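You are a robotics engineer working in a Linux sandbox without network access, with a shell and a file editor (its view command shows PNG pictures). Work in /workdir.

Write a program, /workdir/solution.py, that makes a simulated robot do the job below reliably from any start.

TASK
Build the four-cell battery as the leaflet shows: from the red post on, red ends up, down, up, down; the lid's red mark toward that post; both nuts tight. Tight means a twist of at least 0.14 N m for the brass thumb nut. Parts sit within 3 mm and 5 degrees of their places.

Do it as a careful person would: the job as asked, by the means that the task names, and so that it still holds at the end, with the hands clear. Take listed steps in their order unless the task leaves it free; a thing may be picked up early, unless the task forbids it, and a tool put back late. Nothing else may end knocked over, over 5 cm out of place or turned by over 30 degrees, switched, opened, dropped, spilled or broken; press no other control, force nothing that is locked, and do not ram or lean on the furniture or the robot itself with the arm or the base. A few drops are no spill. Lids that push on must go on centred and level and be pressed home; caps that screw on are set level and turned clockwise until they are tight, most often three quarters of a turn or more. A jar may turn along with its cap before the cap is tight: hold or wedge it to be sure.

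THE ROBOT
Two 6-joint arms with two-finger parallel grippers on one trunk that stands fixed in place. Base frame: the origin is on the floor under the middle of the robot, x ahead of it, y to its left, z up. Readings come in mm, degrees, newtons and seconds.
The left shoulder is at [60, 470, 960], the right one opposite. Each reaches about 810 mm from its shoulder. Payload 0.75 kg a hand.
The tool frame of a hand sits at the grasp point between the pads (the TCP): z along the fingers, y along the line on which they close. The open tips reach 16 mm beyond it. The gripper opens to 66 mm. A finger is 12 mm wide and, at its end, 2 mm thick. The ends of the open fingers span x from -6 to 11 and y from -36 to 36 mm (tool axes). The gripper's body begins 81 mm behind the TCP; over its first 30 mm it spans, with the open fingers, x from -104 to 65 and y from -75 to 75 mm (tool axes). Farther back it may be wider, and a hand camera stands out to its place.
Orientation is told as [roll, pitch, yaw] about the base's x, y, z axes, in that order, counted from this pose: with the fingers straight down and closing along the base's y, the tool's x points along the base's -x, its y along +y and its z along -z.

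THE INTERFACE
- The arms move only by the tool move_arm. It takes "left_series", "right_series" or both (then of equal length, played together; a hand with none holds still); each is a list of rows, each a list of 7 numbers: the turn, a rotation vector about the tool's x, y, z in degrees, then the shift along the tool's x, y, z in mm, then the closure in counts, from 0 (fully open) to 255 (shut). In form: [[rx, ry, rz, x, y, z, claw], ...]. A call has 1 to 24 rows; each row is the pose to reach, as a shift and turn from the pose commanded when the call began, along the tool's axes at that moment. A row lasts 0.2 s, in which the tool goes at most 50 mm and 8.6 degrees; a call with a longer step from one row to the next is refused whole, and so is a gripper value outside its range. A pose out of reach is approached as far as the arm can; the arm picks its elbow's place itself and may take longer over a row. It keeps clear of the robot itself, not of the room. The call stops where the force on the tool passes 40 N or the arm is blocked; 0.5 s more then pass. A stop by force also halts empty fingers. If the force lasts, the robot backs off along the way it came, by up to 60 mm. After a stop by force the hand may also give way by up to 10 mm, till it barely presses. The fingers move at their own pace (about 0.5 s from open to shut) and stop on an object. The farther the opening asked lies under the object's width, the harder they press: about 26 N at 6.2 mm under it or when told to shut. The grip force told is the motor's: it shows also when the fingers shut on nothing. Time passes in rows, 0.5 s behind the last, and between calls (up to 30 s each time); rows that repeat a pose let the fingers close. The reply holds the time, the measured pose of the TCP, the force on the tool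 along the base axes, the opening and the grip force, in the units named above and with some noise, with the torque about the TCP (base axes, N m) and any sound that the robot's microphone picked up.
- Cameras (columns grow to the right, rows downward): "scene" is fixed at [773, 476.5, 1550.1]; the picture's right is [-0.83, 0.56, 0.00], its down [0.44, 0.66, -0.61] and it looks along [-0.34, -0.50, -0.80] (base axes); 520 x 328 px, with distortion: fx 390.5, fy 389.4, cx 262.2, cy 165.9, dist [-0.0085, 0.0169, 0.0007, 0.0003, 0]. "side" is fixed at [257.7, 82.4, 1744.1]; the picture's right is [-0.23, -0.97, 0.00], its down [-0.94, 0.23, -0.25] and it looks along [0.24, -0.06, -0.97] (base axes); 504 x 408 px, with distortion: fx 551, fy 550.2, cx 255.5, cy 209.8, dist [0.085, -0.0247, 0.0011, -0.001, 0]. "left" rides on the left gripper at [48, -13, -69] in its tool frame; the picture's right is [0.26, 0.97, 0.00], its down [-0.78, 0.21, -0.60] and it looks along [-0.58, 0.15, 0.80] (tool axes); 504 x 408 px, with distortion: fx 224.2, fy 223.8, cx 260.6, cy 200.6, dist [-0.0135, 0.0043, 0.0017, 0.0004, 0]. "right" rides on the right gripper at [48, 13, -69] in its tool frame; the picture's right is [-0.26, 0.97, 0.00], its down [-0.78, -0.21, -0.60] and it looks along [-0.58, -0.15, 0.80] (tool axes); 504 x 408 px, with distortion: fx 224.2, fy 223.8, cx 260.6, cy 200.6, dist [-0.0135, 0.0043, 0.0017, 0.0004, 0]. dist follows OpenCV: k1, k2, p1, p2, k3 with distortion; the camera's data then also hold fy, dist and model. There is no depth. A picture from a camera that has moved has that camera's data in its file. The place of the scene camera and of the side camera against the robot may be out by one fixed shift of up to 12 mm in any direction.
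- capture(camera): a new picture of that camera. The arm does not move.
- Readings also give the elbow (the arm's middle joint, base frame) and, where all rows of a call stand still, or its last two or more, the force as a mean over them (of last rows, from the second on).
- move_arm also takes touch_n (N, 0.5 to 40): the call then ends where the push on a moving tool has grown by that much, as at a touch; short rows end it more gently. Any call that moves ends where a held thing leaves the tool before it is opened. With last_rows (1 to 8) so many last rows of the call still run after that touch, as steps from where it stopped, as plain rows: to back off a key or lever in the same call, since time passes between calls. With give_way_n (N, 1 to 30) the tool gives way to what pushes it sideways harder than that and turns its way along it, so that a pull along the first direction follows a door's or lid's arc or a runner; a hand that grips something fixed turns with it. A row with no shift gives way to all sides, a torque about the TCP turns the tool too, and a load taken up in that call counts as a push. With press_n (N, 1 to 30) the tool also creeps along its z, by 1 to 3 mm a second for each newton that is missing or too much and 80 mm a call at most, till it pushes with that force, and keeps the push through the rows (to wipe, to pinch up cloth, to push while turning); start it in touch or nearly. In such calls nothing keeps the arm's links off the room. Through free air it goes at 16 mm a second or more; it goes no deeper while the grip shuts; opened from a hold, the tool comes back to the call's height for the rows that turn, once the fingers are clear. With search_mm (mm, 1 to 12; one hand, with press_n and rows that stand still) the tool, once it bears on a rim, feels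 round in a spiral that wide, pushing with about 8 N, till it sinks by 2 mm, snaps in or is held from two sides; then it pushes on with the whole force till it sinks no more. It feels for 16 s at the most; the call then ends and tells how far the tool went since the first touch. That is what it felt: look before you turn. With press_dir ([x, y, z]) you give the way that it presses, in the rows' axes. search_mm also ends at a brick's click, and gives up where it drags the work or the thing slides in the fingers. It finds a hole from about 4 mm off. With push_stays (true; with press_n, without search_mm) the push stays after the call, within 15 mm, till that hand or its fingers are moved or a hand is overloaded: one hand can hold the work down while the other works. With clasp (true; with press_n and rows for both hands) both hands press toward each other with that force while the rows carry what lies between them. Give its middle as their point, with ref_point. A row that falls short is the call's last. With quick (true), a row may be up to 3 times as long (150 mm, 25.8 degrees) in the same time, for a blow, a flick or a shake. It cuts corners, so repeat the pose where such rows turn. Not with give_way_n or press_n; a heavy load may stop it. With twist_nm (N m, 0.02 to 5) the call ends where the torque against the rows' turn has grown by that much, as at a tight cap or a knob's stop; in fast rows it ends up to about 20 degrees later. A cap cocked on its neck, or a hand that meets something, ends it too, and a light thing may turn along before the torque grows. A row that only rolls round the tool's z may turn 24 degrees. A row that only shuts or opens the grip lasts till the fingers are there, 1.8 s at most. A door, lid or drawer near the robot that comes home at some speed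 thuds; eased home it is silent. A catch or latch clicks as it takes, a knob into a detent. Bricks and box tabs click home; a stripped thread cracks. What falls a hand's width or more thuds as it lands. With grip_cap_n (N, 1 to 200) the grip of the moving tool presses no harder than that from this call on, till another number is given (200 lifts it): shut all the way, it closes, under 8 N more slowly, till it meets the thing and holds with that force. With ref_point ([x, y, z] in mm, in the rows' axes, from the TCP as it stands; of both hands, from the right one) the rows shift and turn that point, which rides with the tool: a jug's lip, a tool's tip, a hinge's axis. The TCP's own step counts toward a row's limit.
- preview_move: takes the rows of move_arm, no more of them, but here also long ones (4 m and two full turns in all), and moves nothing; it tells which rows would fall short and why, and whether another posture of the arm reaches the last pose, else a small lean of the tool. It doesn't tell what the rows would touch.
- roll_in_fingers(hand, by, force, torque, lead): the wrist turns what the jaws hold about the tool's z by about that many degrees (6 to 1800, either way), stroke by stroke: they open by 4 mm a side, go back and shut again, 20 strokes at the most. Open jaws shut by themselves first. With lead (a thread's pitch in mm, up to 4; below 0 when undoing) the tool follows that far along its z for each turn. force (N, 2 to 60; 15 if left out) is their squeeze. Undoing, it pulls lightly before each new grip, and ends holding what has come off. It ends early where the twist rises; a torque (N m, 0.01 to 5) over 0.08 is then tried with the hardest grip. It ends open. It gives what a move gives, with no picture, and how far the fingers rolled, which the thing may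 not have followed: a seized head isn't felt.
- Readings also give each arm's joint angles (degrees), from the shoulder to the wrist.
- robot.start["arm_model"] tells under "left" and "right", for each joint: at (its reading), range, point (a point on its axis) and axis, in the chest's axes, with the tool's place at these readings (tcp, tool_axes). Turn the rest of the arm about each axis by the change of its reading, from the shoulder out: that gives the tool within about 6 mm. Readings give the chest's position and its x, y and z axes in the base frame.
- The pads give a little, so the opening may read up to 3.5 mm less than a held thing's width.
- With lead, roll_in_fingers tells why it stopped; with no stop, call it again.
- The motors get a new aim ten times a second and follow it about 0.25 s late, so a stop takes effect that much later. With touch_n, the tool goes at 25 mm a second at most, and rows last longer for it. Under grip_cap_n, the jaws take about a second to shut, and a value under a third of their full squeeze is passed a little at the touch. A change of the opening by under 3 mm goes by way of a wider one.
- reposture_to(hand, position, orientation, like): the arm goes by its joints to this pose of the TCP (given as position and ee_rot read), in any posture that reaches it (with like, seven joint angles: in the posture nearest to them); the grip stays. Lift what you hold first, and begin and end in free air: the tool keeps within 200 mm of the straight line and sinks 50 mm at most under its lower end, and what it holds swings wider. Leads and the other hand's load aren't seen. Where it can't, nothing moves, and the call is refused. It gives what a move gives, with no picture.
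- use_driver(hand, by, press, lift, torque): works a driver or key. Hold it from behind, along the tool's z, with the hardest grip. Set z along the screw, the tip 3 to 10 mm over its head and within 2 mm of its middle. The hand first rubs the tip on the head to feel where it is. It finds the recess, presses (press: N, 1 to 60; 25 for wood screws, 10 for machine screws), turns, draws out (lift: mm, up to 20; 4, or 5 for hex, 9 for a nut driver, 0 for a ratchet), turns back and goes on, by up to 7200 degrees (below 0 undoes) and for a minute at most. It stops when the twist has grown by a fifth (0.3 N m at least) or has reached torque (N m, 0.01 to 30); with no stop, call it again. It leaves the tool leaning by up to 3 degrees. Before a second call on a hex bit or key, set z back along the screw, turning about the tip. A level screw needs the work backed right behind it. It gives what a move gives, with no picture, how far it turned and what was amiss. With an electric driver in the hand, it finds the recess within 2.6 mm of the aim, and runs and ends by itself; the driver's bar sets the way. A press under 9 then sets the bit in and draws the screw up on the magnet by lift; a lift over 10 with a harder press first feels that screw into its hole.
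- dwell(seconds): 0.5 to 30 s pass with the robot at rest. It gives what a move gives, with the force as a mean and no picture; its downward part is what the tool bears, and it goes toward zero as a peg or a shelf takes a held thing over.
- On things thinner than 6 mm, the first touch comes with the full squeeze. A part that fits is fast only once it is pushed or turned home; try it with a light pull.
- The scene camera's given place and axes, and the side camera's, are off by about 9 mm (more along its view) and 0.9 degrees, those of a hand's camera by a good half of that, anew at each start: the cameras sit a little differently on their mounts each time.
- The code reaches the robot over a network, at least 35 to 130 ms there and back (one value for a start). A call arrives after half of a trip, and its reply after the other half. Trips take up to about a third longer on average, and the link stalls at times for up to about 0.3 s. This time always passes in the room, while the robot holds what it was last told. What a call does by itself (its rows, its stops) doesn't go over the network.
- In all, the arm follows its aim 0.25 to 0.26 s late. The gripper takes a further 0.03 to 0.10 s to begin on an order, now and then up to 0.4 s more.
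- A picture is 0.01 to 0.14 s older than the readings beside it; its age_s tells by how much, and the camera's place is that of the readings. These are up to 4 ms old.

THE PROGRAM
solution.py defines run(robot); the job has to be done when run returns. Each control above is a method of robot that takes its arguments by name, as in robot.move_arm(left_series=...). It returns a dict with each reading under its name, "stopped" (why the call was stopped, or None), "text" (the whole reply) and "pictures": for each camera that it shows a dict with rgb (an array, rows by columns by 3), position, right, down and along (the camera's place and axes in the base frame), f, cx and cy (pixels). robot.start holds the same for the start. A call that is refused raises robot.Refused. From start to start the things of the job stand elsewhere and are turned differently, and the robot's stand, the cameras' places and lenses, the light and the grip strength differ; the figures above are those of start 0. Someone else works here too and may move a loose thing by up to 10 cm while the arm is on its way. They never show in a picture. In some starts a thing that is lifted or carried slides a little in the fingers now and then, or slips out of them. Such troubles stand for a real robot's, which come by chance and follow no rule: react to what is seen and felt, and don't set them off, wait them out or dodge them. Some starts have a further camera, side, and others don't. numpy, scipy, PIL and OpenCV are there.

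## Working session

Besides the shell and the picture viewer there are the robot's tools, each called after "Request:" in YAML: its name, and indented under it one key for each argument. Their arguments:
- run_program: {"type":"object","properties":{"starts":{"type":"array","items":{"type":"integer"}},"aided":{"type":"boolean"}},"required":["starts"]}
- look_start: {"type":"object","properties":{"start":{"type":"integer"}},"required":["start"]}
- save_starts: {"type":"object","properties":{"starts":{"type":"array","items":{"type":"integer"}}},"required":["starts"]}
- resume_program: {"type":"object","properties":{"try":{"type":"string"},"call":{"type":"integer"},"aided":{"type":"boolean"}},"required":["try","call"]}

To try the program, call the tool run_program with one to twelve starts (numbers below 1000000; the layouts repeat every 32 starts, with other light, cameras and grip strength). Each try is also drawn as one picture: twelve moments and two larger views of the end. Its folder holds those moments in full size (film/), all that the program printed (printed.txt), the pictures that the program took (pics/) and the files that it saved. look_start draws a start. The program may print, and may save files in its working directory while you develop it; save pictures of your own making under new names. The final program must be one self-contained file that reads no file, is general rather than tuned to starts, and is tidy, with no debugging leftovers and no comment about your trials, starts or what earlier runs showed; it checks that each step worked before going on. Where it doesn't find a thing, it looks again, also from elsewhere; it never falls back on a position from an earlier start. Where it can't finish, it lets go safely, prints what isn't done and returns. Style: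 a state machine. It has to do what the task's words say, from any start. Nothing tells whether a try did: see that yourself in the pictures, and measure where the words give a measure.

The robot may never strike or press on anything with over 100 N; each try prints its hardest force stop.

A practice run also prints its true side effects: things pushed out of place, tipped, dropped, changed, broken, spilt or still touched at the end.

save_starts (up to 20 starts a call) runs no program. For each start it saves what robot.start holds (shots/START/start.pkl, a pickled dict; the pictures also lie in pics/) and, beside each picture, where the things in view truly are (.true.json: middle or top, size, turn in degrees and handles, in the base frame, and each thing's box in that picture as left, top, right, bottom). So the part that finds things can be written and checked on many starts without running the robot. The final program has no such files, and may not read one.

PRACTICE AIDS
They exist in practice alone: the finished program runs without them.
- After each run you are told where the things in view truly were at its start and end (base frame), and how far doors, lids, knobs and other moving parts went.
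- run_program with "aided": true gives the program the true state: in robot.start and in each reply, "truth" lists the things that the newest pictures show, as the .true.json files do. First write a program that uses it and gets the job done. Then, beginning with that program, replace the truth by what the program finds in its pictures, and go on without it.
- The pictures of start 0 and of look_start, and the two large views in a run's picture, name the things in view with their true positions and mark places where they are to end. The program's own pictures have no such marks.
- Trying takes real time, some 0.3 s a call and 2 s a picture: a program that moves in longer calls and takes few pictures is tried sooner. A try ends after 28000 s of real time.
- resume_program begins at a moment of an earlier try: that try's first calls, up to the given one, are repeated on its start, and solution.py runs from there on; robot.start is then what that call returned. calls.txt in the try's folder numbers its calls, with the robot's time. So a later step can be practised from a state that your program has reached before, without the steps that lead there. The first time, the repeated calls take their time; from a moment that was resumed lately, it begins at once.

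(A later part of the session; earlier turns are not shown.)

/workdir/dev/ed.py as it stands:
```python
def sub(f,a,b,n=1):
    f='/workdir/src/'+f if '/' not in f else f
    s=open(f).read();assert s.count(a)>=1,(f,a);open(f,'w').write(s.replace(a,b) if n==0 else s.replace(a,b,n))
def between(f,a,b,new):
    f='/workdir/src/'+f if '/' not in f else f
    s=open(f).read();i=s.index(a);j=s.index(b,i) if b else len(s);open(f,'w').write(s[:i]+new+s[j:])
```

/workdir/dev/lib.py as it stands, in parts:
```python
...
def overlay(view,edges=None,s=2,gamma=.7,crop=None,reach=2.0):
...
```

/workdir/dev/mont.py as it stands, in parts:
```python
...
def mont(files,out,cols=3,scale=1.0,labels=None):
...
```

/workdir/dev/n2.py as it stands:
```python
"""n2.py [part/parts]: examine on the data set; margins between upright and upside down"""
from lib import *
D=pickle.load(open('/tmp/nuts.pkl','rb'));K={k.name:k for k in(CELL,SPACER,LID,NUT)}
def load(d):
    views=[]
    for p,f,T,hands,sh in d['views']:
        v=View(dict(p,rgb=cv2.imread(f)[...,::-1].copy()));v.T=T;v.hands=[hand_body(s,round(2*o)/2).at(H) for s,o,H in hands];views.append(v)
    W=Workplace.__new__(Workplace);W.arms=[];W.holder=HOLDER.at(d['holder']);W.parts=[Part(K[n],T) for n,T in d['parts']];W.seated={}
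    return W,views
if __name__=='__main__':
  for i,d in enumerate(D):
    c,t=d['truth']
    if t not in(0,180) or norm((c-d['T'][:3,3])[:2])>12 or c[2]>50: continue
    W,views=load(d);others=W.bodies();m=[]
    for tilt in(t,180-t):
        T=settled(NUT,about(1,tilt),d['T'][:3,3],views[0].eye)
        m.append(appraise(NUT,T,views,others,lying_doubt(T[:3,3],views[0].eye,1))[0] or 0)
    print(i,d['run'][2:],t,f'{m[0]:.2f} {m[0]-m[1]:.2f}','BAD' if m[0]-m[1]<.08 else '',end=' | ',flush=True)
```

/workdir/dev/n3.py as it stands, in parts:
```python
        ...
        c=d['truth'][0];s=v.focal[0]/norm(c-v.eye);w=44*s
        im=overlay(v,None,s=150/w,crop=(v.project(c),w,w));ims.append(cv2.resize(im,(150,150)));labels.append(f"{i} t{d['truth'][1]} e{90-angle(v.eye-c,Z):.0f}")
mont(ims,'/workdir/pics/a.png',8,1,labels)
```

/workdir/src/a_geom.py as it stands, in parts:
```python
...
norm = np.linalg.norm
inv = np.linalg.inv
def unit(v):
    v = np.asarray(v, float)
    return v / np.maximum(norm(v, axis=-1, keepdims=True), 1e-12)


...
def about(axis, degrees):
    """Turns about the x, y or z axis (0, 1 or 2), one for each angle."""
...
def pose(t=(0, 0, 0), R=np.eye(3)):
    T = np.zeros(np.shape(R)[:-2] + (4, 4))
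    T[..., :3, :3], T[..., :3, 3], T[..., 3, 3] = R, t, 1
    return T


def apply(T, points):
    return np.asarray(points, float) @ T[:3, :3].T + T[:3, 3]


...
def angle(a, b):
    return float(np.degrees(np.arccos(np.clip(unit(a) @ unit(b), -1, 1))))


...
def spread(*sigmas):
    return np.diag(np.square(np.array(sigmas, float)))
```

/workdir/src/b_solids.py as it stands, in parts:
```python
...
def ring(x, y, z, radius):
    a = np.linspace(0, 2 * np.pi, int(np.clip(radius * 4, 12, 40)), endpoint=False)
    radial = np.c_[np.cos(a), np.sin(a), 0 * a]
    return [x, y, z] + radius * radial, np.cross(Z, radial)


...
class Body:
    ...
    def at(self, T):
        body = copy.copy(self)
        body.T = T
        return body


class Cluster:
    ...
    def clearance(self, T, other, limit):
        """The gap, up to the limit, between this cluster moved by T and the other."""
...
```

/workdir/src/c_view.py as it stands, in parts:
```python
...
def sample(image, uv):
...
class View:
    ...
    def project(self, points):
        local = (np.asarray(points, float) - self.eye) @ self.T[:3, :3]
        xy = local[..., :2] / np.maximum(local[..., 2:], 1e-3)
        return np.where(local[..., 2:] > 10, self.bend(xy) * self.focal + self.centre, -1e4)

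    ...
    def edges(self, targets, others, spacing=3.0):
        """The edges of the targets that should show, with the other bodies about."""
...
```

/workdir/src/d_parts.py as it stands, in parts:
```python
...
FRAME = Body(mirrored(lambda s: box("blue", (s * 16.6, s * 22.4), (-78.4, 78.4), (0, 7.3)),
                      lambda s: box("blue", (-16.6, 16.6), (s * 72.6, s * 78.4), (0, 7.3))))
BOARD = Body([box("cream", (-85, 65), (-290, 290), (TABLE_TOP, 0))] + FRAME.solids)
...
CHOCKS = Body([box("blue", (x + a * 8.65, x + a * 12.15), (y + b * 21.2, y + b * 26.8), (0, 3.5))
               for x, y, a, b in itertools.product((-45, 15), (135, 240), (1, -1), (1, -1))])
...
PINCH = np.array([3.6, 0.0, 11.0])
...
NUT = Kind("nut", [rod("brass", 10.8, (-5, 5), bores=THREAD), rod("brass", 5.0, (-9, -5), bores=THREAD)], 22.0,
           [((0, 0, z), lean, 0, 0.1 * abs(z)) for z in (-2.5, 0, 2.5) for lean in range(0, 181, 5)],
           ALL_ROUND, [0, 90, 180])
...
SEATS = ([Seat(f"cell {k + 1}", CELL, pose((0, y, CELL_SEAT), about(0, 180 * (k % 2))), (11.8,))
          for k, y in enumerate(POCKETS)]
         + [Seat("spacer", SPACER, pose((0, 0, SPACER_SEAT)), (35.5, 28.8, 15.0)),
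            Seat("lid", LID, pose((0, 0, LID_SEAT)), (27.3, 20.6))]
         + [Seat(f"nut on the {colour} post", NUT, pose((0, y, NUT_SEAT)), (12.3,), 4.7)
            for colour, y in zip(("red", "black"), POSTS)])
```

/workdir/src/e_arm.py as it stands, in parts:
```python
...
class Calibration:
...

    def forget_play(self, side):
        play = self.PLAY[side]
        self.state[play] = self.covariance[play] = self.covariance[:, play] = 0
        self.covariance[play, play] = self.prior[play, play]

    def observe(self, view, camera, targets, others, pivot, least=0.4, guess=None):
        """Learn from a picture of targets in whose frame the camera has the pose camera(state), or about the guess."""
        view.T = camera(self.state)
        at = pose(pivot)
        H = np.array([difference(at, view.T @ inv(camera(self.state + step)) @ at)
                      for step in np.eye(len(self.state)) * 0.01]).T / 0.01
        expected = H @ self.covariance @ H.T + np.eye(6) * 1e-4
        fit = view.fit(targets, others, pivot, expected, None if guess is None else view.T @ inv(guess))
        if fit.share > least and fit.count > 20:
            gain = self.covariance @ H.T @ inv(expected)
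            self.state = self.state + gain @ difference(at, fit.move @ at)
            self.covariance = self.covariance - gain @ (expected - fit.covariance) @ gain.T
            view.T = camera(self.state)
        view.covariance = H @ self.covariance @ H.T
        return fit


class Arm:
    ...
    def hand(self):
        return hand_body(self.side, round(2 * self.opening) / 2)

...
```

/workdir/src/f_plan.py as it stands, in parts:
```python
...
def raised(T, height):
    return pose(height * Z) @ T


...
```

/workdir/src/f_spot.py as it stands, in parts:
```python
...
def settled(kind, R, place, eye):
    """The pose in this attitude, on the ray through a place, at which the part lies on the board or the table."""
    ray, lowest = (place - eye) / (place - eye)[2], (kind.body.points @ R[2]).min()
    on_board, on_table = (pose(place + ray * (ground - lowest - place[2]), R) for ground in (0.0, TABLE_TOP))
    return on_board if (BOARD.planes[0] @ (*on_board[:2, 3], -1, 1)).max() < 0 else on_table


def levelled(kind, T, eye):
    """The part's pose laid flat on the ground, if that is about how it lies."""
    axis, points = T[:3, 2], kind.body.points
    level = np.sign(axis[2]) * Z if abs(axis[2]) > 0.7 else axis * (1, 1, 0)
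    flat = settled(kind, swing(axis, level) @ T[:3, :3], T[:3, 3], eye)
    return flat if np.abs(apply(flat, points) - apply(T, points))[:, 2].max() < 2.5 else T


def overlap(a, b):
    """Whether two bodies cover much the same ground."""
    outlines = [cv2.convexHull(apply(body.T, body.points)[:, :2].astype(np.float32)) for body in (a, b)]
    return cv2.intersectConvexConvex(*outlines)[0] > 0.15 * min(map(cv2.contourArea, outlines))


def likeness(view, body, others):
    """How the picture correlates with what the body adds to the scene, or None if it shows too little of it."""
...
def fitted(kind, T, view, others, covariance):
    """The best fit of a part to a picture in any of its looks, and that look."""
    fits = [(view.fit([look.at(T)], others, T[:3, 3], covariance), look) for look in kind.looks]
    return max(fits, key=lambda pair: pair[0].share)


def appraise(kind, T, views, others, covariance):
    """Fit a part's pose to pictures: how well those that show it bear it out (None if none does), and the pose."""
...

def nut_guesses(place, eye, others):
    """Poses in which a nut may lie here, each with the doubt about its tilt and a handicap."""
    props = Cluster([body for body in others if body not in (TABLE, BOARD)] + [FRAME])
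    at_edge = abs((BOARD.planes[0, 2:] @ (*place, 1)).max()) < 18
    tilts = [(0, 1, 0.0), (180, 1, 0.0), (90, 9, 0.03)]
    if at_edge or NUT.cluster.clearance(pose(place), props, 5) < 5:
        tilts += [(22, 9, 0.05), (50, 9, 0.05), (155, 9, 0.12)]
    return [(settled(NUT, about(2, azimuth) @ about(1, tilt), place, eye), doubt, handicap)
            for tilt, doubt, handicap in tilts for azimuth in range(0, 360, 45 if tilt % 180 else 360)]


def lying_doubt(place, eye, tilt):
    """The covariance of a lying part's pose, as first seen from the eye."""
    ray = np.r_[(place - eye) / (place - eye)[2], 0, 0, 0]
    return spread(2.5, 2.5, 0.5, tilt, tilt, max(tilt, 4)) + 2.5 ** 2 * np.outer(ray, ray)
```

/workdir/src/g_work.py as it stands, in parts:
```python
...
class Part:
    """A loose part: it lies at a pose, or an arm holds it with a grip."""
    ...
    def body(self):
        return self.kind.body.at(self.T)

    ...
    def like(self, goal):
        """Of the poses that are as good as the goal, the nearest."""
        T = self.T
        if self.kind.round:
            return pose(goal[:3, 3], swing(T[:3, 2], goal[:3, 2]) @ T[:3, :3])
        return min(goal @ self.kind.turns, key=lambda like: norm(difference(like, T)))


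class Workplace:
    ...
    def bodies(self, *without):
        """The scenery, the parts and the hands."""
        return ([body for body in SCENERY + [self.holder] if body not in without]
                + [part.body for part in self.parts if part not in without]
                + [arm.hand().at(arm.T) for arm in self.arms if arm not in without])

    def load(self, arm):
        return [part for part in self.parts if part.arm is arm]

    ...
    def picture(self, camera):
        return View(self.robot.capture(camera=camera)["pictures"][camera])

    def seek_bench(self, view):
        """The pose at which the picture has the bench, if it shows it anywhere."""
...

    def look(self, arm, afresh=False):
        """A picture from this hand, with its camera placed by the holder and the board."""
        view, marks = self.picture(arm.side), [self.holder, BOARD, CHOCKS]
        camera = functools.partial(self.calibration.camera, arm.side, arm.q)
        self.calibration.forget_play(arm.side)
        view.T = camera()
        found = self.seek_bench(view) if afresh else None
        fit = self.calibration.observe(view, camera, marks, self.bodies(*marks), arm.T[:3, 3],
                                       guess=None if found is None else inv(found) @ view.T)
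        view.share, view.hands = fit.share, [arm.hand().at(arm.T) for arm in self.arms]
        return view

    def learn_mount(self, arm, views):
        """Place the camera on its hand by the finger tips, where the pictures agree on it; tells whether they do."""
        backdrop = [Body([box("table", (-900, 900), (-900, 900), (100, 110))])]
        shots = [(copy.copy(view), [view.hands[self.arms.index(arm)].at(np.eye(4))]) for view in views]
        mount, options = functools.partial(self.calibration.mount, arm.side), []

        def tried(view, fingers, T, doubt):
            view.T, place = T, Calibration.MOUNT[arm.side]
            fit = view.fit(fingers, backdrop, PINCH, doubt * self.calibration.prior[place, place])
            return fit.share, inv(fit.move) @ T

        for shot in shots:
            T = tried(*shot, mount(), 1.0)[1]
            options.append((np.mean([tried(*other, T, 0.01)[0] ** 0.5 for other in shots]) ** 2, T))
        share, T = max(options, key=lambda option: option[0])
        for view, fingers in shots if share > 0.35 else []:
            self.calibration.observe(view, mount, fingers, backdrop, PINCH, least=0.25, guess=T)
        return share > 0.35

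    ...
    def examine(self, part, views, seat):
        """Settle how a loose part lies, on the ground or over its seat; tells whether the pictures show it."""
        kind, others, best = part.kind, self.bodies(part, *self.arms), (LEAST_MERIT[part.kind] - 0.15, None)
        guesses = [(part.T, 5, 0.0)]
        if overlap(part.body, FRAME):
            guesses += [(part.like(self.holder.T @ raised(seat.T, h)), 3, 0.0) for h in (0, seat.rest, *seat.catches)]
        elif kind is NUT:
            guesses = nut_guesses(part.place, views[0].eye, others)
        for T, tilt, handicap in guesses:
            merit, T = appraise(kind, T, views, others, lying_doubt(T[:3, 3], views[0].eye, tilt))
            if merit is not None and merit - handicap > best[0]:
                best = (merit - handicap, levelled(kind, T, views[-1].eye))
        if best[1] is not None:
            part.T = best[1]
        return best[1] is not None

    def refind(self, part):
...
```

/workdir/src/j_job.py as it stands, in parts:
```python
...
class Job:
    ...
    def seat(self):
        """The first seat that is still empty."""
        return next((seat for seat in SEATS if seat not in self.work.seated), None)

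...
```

```bash
cd /workdir/dev; export OMP_NUM_THREADS=1; python3 - <<'E'
from ed import *
# look with a second, wider attempt
between('g_work.py','    def look(self, arm, afresh=False):','    def learn_mount(','''    def look(self, arm, afresh=False):
        """A picture from this hand, with its camera placed by holder and board, or else by a wider search for the pack."""
        view, marks = self.picture(arm.side), [self.holder, BOARD, CHOCKS]
        bars = [part for part in self.seated.values() if not part.kind.round]
        camera = functools.partial(self.calibration.camera, arm.side, arm.q)
        for play, fewest, parts in ((1.0, 20, []), (3.0, 40, bars)):
            self.calibration.forget_play(arm.side, play)
            view.T = camera()
            found = self.seek_bench(view) if afresh else None
            fit = self.calibration.observe(view, camera, marks + [part.body for part in parts],
                                           self.bodies(*marks, *parts), arm.T[:3, 3], 0.4, fewest,
                                           None if found is None else inv(found) @ view.T)
            if afresh or (fit.share > 0.4 and fit.count > fewest):
                break
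        view.share, view.hands = fit.share, [arm.hand().at(arm.T) for arm in self.arms]
        return view

''')
sub('g_work.py','backdrop, PINCH, least=0.25, guess=T)','backdrop, PINCH, 0.25, 20, T)')
sub('e_arm.py','def forget_play(self, side):','def forget_play(self, side, scale):')
sub('e_arm.py','self.covariance[play, play] = self.prior[play, play]','self.covariance[play, play] = scale ** 2 * self.prior[play, play]')
sub('e_arm.py','pivot, least=0.4, guess=None):','pivot, least, fewest, guess):')
sub('e_arm.py','fit.count > 20:','fit.count > fewest:')
# nut ends
sub('f_spot.py','def nut_guesses(','''def wrong_end(view, T):
    """How plainly, from 0 to 1, the picture has the other end of a nut: only the top is smooth round the hole."""
    facing = unit(view.eye - T[:3, 3]) @ T[:3, 2]
    if abs(facing) < 0.5:
        return 0.0
    middles = np.array([(x, y, 5 * np.sign(facing)) for x, y in itertools.product(np.arange(-3, 3.1, 0.5), repeat=2)])
    face = np.vstack([ring(0, 0, 0, radius)[0] for radius in np.linspace(3.9, 7.5, 5)])
    light = np.log(cv2.GaussianBlur(view.rgb, (0, 0), 0.6).mean(-1) + 14)
    metal, hole = (sample(light, view.project(apply(T, points + middles[:, None])))[..., 0]
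                   for points in (face, ring(0, 0, 0, 1.2)[0]))
    slopes = np.c_[face[:, :2], np.ones(len(face))]
    uneven = (metal - metal @ slopes @ np.linalg.pinv(slopes)).std(1) + 1e-3
    roughness = (uneven / np.maximum(metal.mean(1) - hole.mean(1), 1e-3)).min()
    return np.clip(np.log(roughness / 0.075) * np.sign(facing), 0, 1)


def nut_guesses(''')
between('g_work.py','        if overlap(part.body, FRAME):\n            guesses +=','        if best[1] is not None:','''        if overlap(part.body, FRAME):
            home = self.holder.T @ seat.T
            guesses += [(part.like(raised(home, height)), 3, 0.0) for height in (0, seat.rest, *seat.catches)]
            guesses += [(raised(home, -4) @ pose(R=about(0, 180)), 3, 0.0)] * (kind is NUT)
        elif kind is NUT:
            guesses = nut_guesses(part.place, views[0].eye, others)
        for T, tilt, handicap in guesses:
            merit, T = appraise(kind, T, views, others, lying_doubt(T[:3, 3], views[0].eye, tilt))
            if merit is not None and merit - handicap > best[0]:
                handicap += 0.5 * np.mean([wrong_end(view, T) for view in views]) if kind is NUT else 0.0
                best = max(best, (merit - handicap, levelled(kind, T, views[-1].eye)), key=lambda option: option[0])
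''')
E
cat > n5.py <<'E'
"""n5.py k m: examine on every m-th item"""
from n2 import *
k,m=int(sys.argv[1]),int(sys.argv[2]);res={}
for i,d in enumerate(D):
    if i%m!=k: continue
    c,t=d['truth']
    if norm((c-d['T'][:3,3])[:2])>12: continue
    W,views=load(d);part=Part(NUT,d['T']);W.parts.append(part);t0=time.process_time()
    if c[2]<50:
        W.seated={};W.parts=[p for p in W.parts]
        T=settled(NUT,d['T'][:3,:3],np.r_[c[:2],d['T'][2,3]],views[0].eye) if norm((c-d['T'][:3,3])[:2])>4 else d['T'];part.T=T
    ok=W.examine(part,views,SEATS[d['seat']]);tt=angle(part.T[:3,2],Z);mid=apply(part.T,np.array([0,0,-2.]))
    res[i]=part.T
    print(i,d['run'][2:],'true',t,'got',round(tt) if ok else None,(mid-c).round(),'BAD' if not ok or abs(tt-t)>20 else '',flush=True)
pickle.dump(res,open(f'/tmp/n5_{k}.pkl','wb'))
E
(python3 n5.py 0 2 > /tmp/n5a.txt 2>&1 &); python3 n5.py 1 2 > /tmp/n5b.txt 2>&1; sleep 15; cat /tmp/n5a.txt /tmp/n5b.txt | sort -n | grep -v "true 0 got [0-3] "; cat /tmp/n5a.txt /tmp/n5b.txt | wc -l
```

```text
1 1_start0 true 16 got 15 [-0.  0. -0.] 
4 1_start11 true 17 got 0 [-1. -1. -1.] 
5 1_start16 true 90 got 90 [0. 0. 1.] 
8 1_start16 true 180 got 180 [-0. -1. -0.] 
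14 1_start20 true 21 got 19 [ 1. -2.  2.] 
15 1_start28 true 90 got 90 [-0.  0.  1.] 
20 3_start10 true 40 got 35 [-0. -0. -1.] 
21 3_start10 true 40 got 39 [-1. -0.  0.] 
22 3_start10 true 147 got None [-2.  1. -1.] BAD
27 3_start12 true 158 got 160 [-1. -0. -1.] 
28 3_start12 true 158 got 158 [ 0.  1. -1.] 
29 3_start12 true 90 got 49 [-2. -1. -1.] BAD
30 3_start12 true 90 got 90 [1. 1. 1.] 
31 3_start12 true 14 got 15 [ 0. -0. -0.] 
32 3_start12 true 90 got 90 [1. 0. 1.] 
33 3_start12 true 90 got 90 [ 0. -1.  1.] 
37 3_start14 true 42 got 39 [ 0. -1. -1.] 
38 3_start20 true 21 got 18 [-0. -2.  2.] 
39 3_start20 true 180 got 180 [-1.  0. -0.] 
44 3_start22 true 90 got None [0. 0. 1.] BAD
45 3_start22 true 90 got 90 [ 1. -1.  1.] 
48 3_start28 true 90 got 90 [-0.  0.  1.] 
54 3_start3 true 18 got 20 [ 0.  1. -1.] 
55 3_start3 true 180 got 180 [-1.  0. -0.] 
57 3_start30 true 90 got 51 [ 1. -1. -2.] BAD
58 3_start30 true 90 got 55 [ 1. -1. -2.] BAD
59 3_start30 true 90 got 90 [-0. -1.  1.] 
60 3_start63 true 180 got 180 [-1.  1. -0.] 
61 3_start63 true 40 got 38 [-0. -0. -1.] 
63 3_start8 true 56 got 46 [ 0.  0. -1.] 
66 4_start28 true 90 got 90 [ 2.  0. -2.] 
67 4_start28 true 90 got 90 [0. 0. 1.] 
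71 4_start3 true 18 got 9 [-0. -1.  0.] 
73 5_start32 true 16 got 17 [ 1.  0. -0.] 
89 5_start39 true 0 got 6 [-1. -0.  2.] 
94 5_start43 true 17 got 16 [-0. -1.  0.] 
101 5_start48 true 90 got 77 [-0. -1. -2.] 
102 5_start48 true 90 got 90 [-1. -1.  1.] 
103 5_start48 true 180 got 180 [ 1. -0. -0.] 
104 5_start48 true 180 got 179 [ 0. -0. -1.] 
105 5_start48 true 180 got 179 [-1. -0. -1.] 
106 5_start48 true 90 got 90 [ 0. -1.  1.] 
113 5_start50 true 49 got 46 [-2.  2.  1.] 
108
```

```bash
cd /workdir/dev; export OMP_NUM_THREADS=1; cat > n6.py <<'E'
"""n6.py idx...: crops with the examined pose"""
from n2 import *
res={**pickle.load(open('/tmp/n5_0.pkl','rb')),**pickle.load(open('/tmp/n5_1.pkl','rb'))}
ims=[];labels=[]
for i in map(int,sys.argv[1:]):
    d=D[i];W,views=load(d)
    for v in views:
        c=d['truth'][0];s=v.focal[0]/norm(c-v.eye);w=50*s
        for e in(None,v.edges([NUT.body.at(res[i])],W.bodies(),2.0)):
            im=overlay(v,e,s=150/w,crop=(v.project(c),w,w));ims.append(cv2.resize(im,(150,150)));labels.append(f"{i} t{d['truth'][1]} e{90-angle(v.eye-c,Z):.0f}" if e is None else '')
mont(ims,'/workdir/pics/a.png',8,1,labels)
E
python3 n6.py 22 29 44 57 58 66 101 4 5 15 30 32 45 59
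```

```text
(no output)
```

View /workdir/pics/a.png

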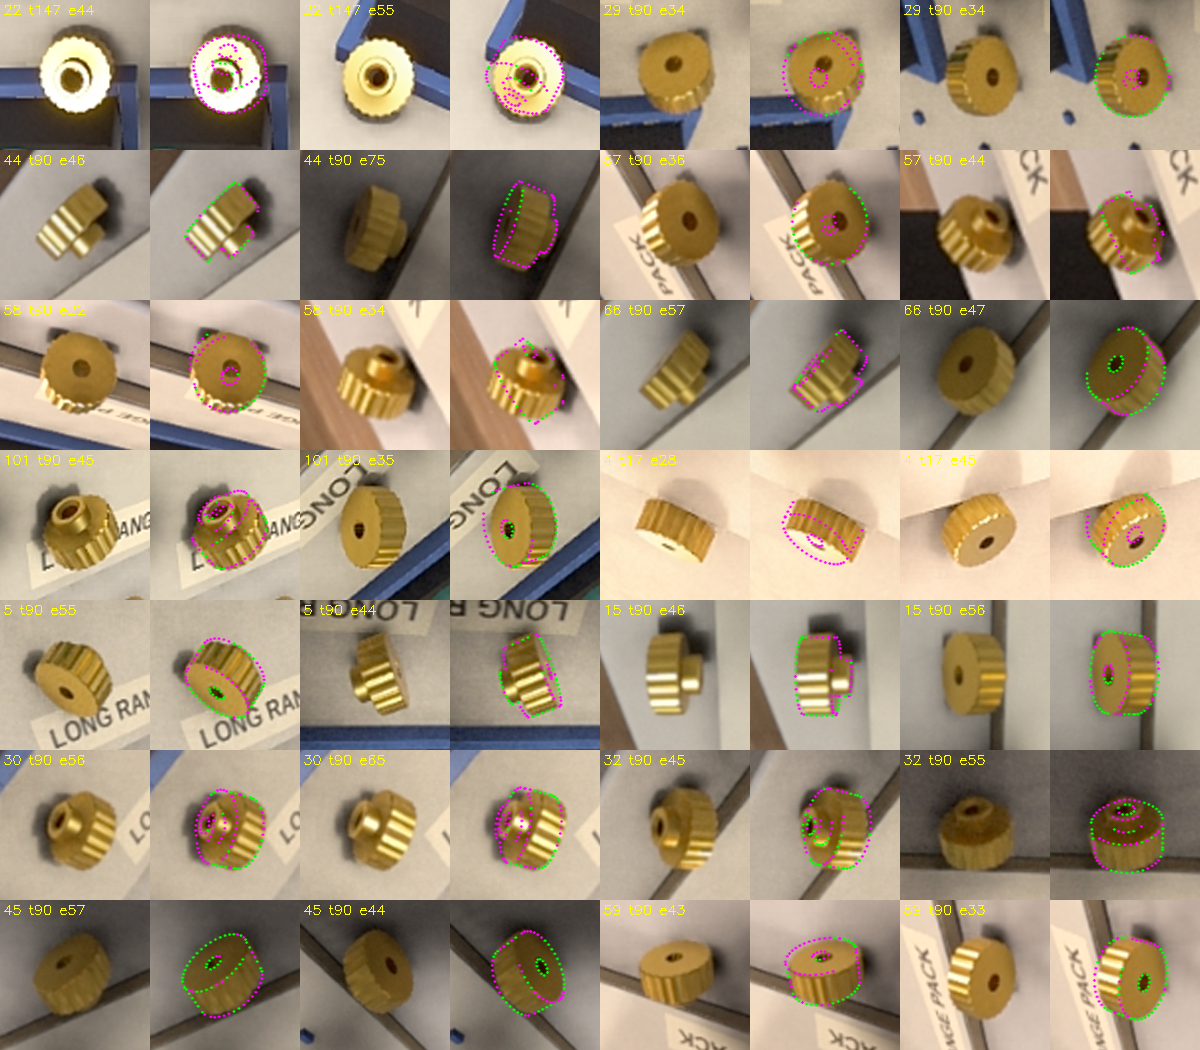

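```bash
cd /workdir/dev; export OMP_NUM_THREADS=1; python3 - <<'E'
from ed import *
between('f_spot.py','    tilts = [(0, 1, 0.0), (180','def lying_doubt(','''    tilts = [(0, 1, 1, 0.0), (180, 1, 1, 0.0), (90, 18, 7, 0.0)]
    if at_edge or NUT.cluster.clearance(pose(place), props, 5) < 5:
        tilts += [(20, 8, 8, 0.05), (47, 12, 8, 0.05), (155, 8, 9, 0.1)]
    return [(settled(NUT, about(2, azimuth) @ about(1, tilt), place, eye), doubt, handicap)
            for tilt, count, doubt, handicap in tilts for azimuth in np.arange(count) * 360 / count]


''')
E
cp /tmp/n5a.txt /tmp/o5a.txt; cp /tmp/n5b.txt /tmp/o5b.txt; time ( (python3 n5.py 0 2 > /tmp/n5a.txt 2>&1 &); python3 n5.py 1 2 > /tmp/n5b.txt 2>&1 ); sleep 25; cat /tmp/n5a.txt /tmp/n5b.txt | sort -n | grep -v "true 0 got [0-3] \|true 180 got 1[78]\|true 90 got 90"; cat /tmp/n5a.txt /tmp/n5b.txt | wc -l
```

```text
1 1_start0 true 16 got 16 [-0.  0. -0.] 
4 1_start11 true 17 got 0 [-1. -1. -1.] 
14 1_start20 true 21 got 19 [ 1. -2.  2.] 
20 3_start10 true 40 got 40 [-0.  0. -0.] 
21 3_start10 true 40 got 41 [-1. -0.  0.] 
22 3_start10 true 147 got None [-2.  1. -1.] BAD
27 3_start12 true 158 got 160 [-1. -0. -1.] 
28 3_start12 true 158 got 158 [ 0.  1. -1.] 
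31 3_start12 true 14 got 12 [-0.  0. -0.] 
37 3_start14 true 42 got 38 [-0. -1. -1.] 
38 3_start20 true 21 got 19 [-0. -2.  2.] 
54 3_start3 true 18 got 16 [ 0. -1. -1.] 
57 3_start30 true 90 got 48 [-1.  0. -2.] BAD
58 3_start30 true 90 got 98 [-2. -3. -2.] 
61 3_start63 true 40 got 42 [ 1. -0. -1.] 
63 3_start8 true 56 got 90 [-5. -2.  1.] BAD
66 4_start28 true 90 got 88 [ 2. -0. -2.] 
71 4_start3 true 18 got 15 [-0. -2.  1.] 
73 5_start32 true 16 got 16 [ 1.  0. -1.] 
94 5_start43 true 17 got 17 [-0. -1.  0.] 
101 5_start48 true 90 got 80 [ 1. -0. -2.] 
113 5_start50 true 49 got 30 [-4.  0.  1.] 
108
real	2m41.830s
user	2m40.467s
sys	0m0.092s
```

```bash
cd /workdir/dev; export OMP_NUM_THREADS=1; python3 - <<'E'
from ed import *
between('f_spot.py','def appraise(','def nut_guesses(','''def appraise(kind, T, views, others, covariance, closely=False):
    """Fit a part's pose to pictures: how well those that show it bear it out (None if none does), and the pose."""
    merits = []
    for view in views:
        fit, look = fitted(kind, T, view, others + view.hands, covariance)
        if fit.share > 0.25:
            T, covariance = fit.move @ T, fit.covariance + spread(2.5, 2.5, 2, 0.5, 0.5, 0.5)
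        like = likeness(view, look.at(T), others)
        if like is not None:
            merits.append(like + 0.7 * fit.share - (0.4 * wrong_end(view, T) if closely and kind is NUT else 0.0))
    return (np.mean(merits) if merits else None), T


def wrong_end(view, T):
    """How plainly, from 0 to 1, a close picture belies the end that a nut turns to it.

    Both ends have a dark hole; round it the top is smooth, and the other end has the collar.
    """
    facing = unit(view.eye - T[:3, 3]) @ T[:3, 2]
    if abs(facing) < 0.5:
        return 0.0
    light = np.log(cv2.GaussianBlur(view.rgb, (0, 0), 0.6).mean(-1) + 14)
    shifts = np.array([(x, y, 0) for x, y in itertools.product(np.arange(-1.5, 1.6, 0.5), repeat=2)])

    def seen(points, z):
        return sample(light, view.project(apply(T, points + shifts[:, None] + z * Z)))[..., 0]

    hole, collar, *face = (ring(0, 0, 0, radius)[0] for radius in (1.2, 3.8, *np.linspace(3.9, 7.5, 5)))
    face = np.vstack(face)
    slopes, metal = np.c_[face[:, :2], np.ones(len(face))], seen(face, 5 * np.sign(facing))
    uneven = (metal - metal @ slopes @ np.linalg.pinv(slopes)).std(1) + 1e-3
    darkness = np.maximum(metal.mean(1) - seen(hole, 5 * np.sign(facing)).mean(1), 1e-3)
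    roughness = np.log((uneven / darkness).min() / 0.075)
    if facing > 0:
        return np.clip(roughness, 0, 1)
    return np.clip(max(-roughness, 1.5 - (seen(collar, -9).mean(1) - seen(hole, -9).mean(1)).max() / 0.15), 0, 1)


''')
between('g_work.py','            merit, T = appraise(kind, T, views, others, lying_doubt(T[:3, 3], views[0].eye, tilt))','        if best[1] is not None:','''            merit, T = appraise(kind, T, views, others, lying_doubt(T[:3, 3], views[0].eye, tilt), closely=True)
            if merit is not None and merit - handicap > best[0]:
                best = (merit - handicap, levelled(kind, T, views[-1].eye))
''')
E
cat > n7.py <<'E'
"""n7.py k m: ranked guesses on every m-th item -> /tmp/n7_k.pkl"""
from n2 import *
k,m=int(sys.argv[1]),int(sys.argv[2]);res={}
for i,d in enumerate(D):
    if i%m!=k: continue
    c,t=d['truth']
    if norm((c-d['T'][:3,3])[:2])>12 or c[2]>50: continue
    W,views=load(d);others=W.bodies()
    T=settled(NUT,d['T'][:3,:3],np.r_[c[:2],d['T'][2,3]],views[0].eye) if norm((c-d['T'][:3,3])[:2])>4 else d['T']
    out=[]
    for T,tilt,h in nut_guesses(T[:3,3],views[0].eye,others):
        T0=T;mer,T=appraise(NUT,T,views,others,lying_doubt(T[:3,3],views[0].eye,tilt),True)
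        if mer is not None: out.append((mer-h,angle(T0[:3,2],Z),levelled(NUT,T,views[-1].eye)))
    out.sort(key=lambda o:-o[0]);res[i]=out[0][2]
    good=lambda o:abs(angle(o[2][:3,2],Z)-t)<14 and norm(apply(o[2],np.array([0,0,-2.]))-c)<4
    g=[o for o in out if good(o)];b=[o for o in out if not good(o)]
    f=lambda o:f'{o[0]:.2f} t{o[1]:.0f}>{angle(o[2][:3,2],Z):.0f}'
    print(i,d['run'][2:],'true',t,'good',f(g[0]) if g else None,'bad',f(b[0]),f'margin {g[0][0]-b[0][0]:.2f}' if g else '','BAD' if not g or g[0][0]<max(b[0][0],.75) else '',flush=True)
pickle.dump(res,open(f'/tmp/n5_{k}.pkl','wb'))
E
time ( (python3 n7.py 0 2 > /tmp/n5a.txt 2>&1 &); python3 n7.py 1 2 > /tmp/n5b.txt 2>&1 ); sleep 25; cat /tmp/n5a.txt /tmp/n5b.txt | sort -n | grep -v "true 0 .*margin 0.[2-9]"; cat /tmp/n5a.txt /tmp/n5b.txt | wc -l
```

```text
0 1_start0 true 0 good 1.18 t0>0 bad 1.11 t155>165 margin 0.07 
1 1_start0 true 16 good 0.97 t20>16 bad 0.78 t0>0 margin 0.19 
4 1_start11 true 17 good None bad 1.01 t0>0  BAD
5 1_start16 true 90 good 1.23 t90>90 bad 0.90 t155>142 margin 0.33 
8 1_start16 true 180 good 1.27 t180>180 bad 0.85 t90>96 margin 0.42 
14 1_start20 true 21 good 1.10 t20>19 bad 1.01 t20>0 margin 0.08 
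15 1_start28 true 90 good 1.04 t90>90 bad 0.77 t90>90 margin 0.27 
20 3_start10 true 40 good 0.91 t47>40 bad 0.70 t20>18 margin 0.20 
21 3_start10 true 40 good 0.98 t47>41 bad 0.87 t155>155 margin 0.11 
22 3_start10 true 147 good 0.72 t155>150 bad 0.67 t20>21 margin 0.05 BAD
27 3_start12 true 158 good 1.15 t155>160 bad 0.80 t90>100 margin 0.35 
28 3_start12 true 158 good 0.93 t155>158 bad 0.71 t180>180 margin 0.22 
29 3_start12 true 90 good 1.18 t90>90 bad 1.04 t47>47 margin 0.14 
30 3_start12 true 90 good 0.98 t90>90 bad 0.94 t47>40 margin 0.04 
31 3_start12 true 14 good 1.14 t20>12 bad 0.93 t0>0 margin 0.21 
32 3_start12 true 90 good 1.04 t90>90 bad 0.94 t47>51 margin 0.10 
33 3_start12 true 90 good 1.17 t90>90 bad 0.85 t90>104 margin 0.33 
37 3_start14 true 42 good 1.07 t20>38 bad 0.70 t20>29 margin 0.37 
38 3_start20 true 21 good 1.17 t20>19 bad 1.04 t0>0 margin 0.13 
39 3_start20 true 180 good 1.14 t180>180 bad 0.86 t0>0 margin 0.29 
44 3_start22 true 90 good 0.75 t90>90 bad 0.43 t90>90 margin 0.32 
45 3_start22 true 90 good 1.10 t90>90 bad 0.86 t47>41 margin 0.23 
46 3_start26 true 0 good 1.18 t0>0 bad 0.99 t155>152 margin 0.19 
48 3_start28 true 90 good 0.80 t90>90 bad 0.66 t90>90 margin 0.14 
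54 3_start3 true 18 good 1.04 t20>16 bad 0.81 t47>45 margin 0.23 
55 3_start3 true 180 good 1.31 t180>180 bad 0.98 t47>61 margin 0.33 
57 3_start30 true 90 good 0.92 t90>90 bad 0.88 t47>48 margin 0.04 
58 3_start30 true 90 good 0.99 t90>94 bad 0.93 t20>17 margin 0.06 
59 3_start30 true 90 good 0.98 t90>90 bad 0.88 t47>54 margin 0.09 
60 3_start63 true 180 good 1.34 t180>180 bad 0.89 t90>85 margin 0.44 
61 3_start63 true 40 good 1.00 t47>42 bad 0.65 t20>26 margin 0.35 
63 3_start8 true 56 good 0.72 t47>53 bad 0.84 t90>90 margin -0.13 BAD
66 4_start28 true 90 good 1.10 t90>88 bad 0.80 t47>61 margin 0.30 
67 4_start28 true 90 good 1.07 t90>90 bad 0.80 t47>39 margin 0.27 
71 4_start3 true 18 good 0.91 t20>15 bad 0.64 t0>0 margin 0.28 
72 5_start32 true 0 good 1.14 t0>0 bad 1.03 t155>151 margin 0.11 
73 5_start32 true 16 good 0.92 t20>16 bad 0.86 t0>0 margin 0.07 
94 5_start43 true 17 good 1.23 t20>17 bad 1.11 t0>0 margin 0.11 
99 5_start47 true 0 good 1.16 t0>0 bad 1.04 t155>162 margin 0.12 
101 5_start48 true 90 good 1.05 t90>80 bad 0.98 t155>147 margin 0.07 
102 5_start48 true 90 good 1.14 t90>90 bad 0.91 t90>90 margin 0.23 
103 5_start48 true 180 good 1.21 t180>180 bad 0.94 t90>82 margin 0.28 
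106 5_start48 true 90 good 1.01 t90>90 bad 0.86 t47>32 margin 0.15 
113 5_start50 true 49 good 1.06 t47>46 bad 1.11 t20>30 margin -0.04 BAD
85
real	2m41.833s
user	2m40.994s
sys	0m0.136s
```

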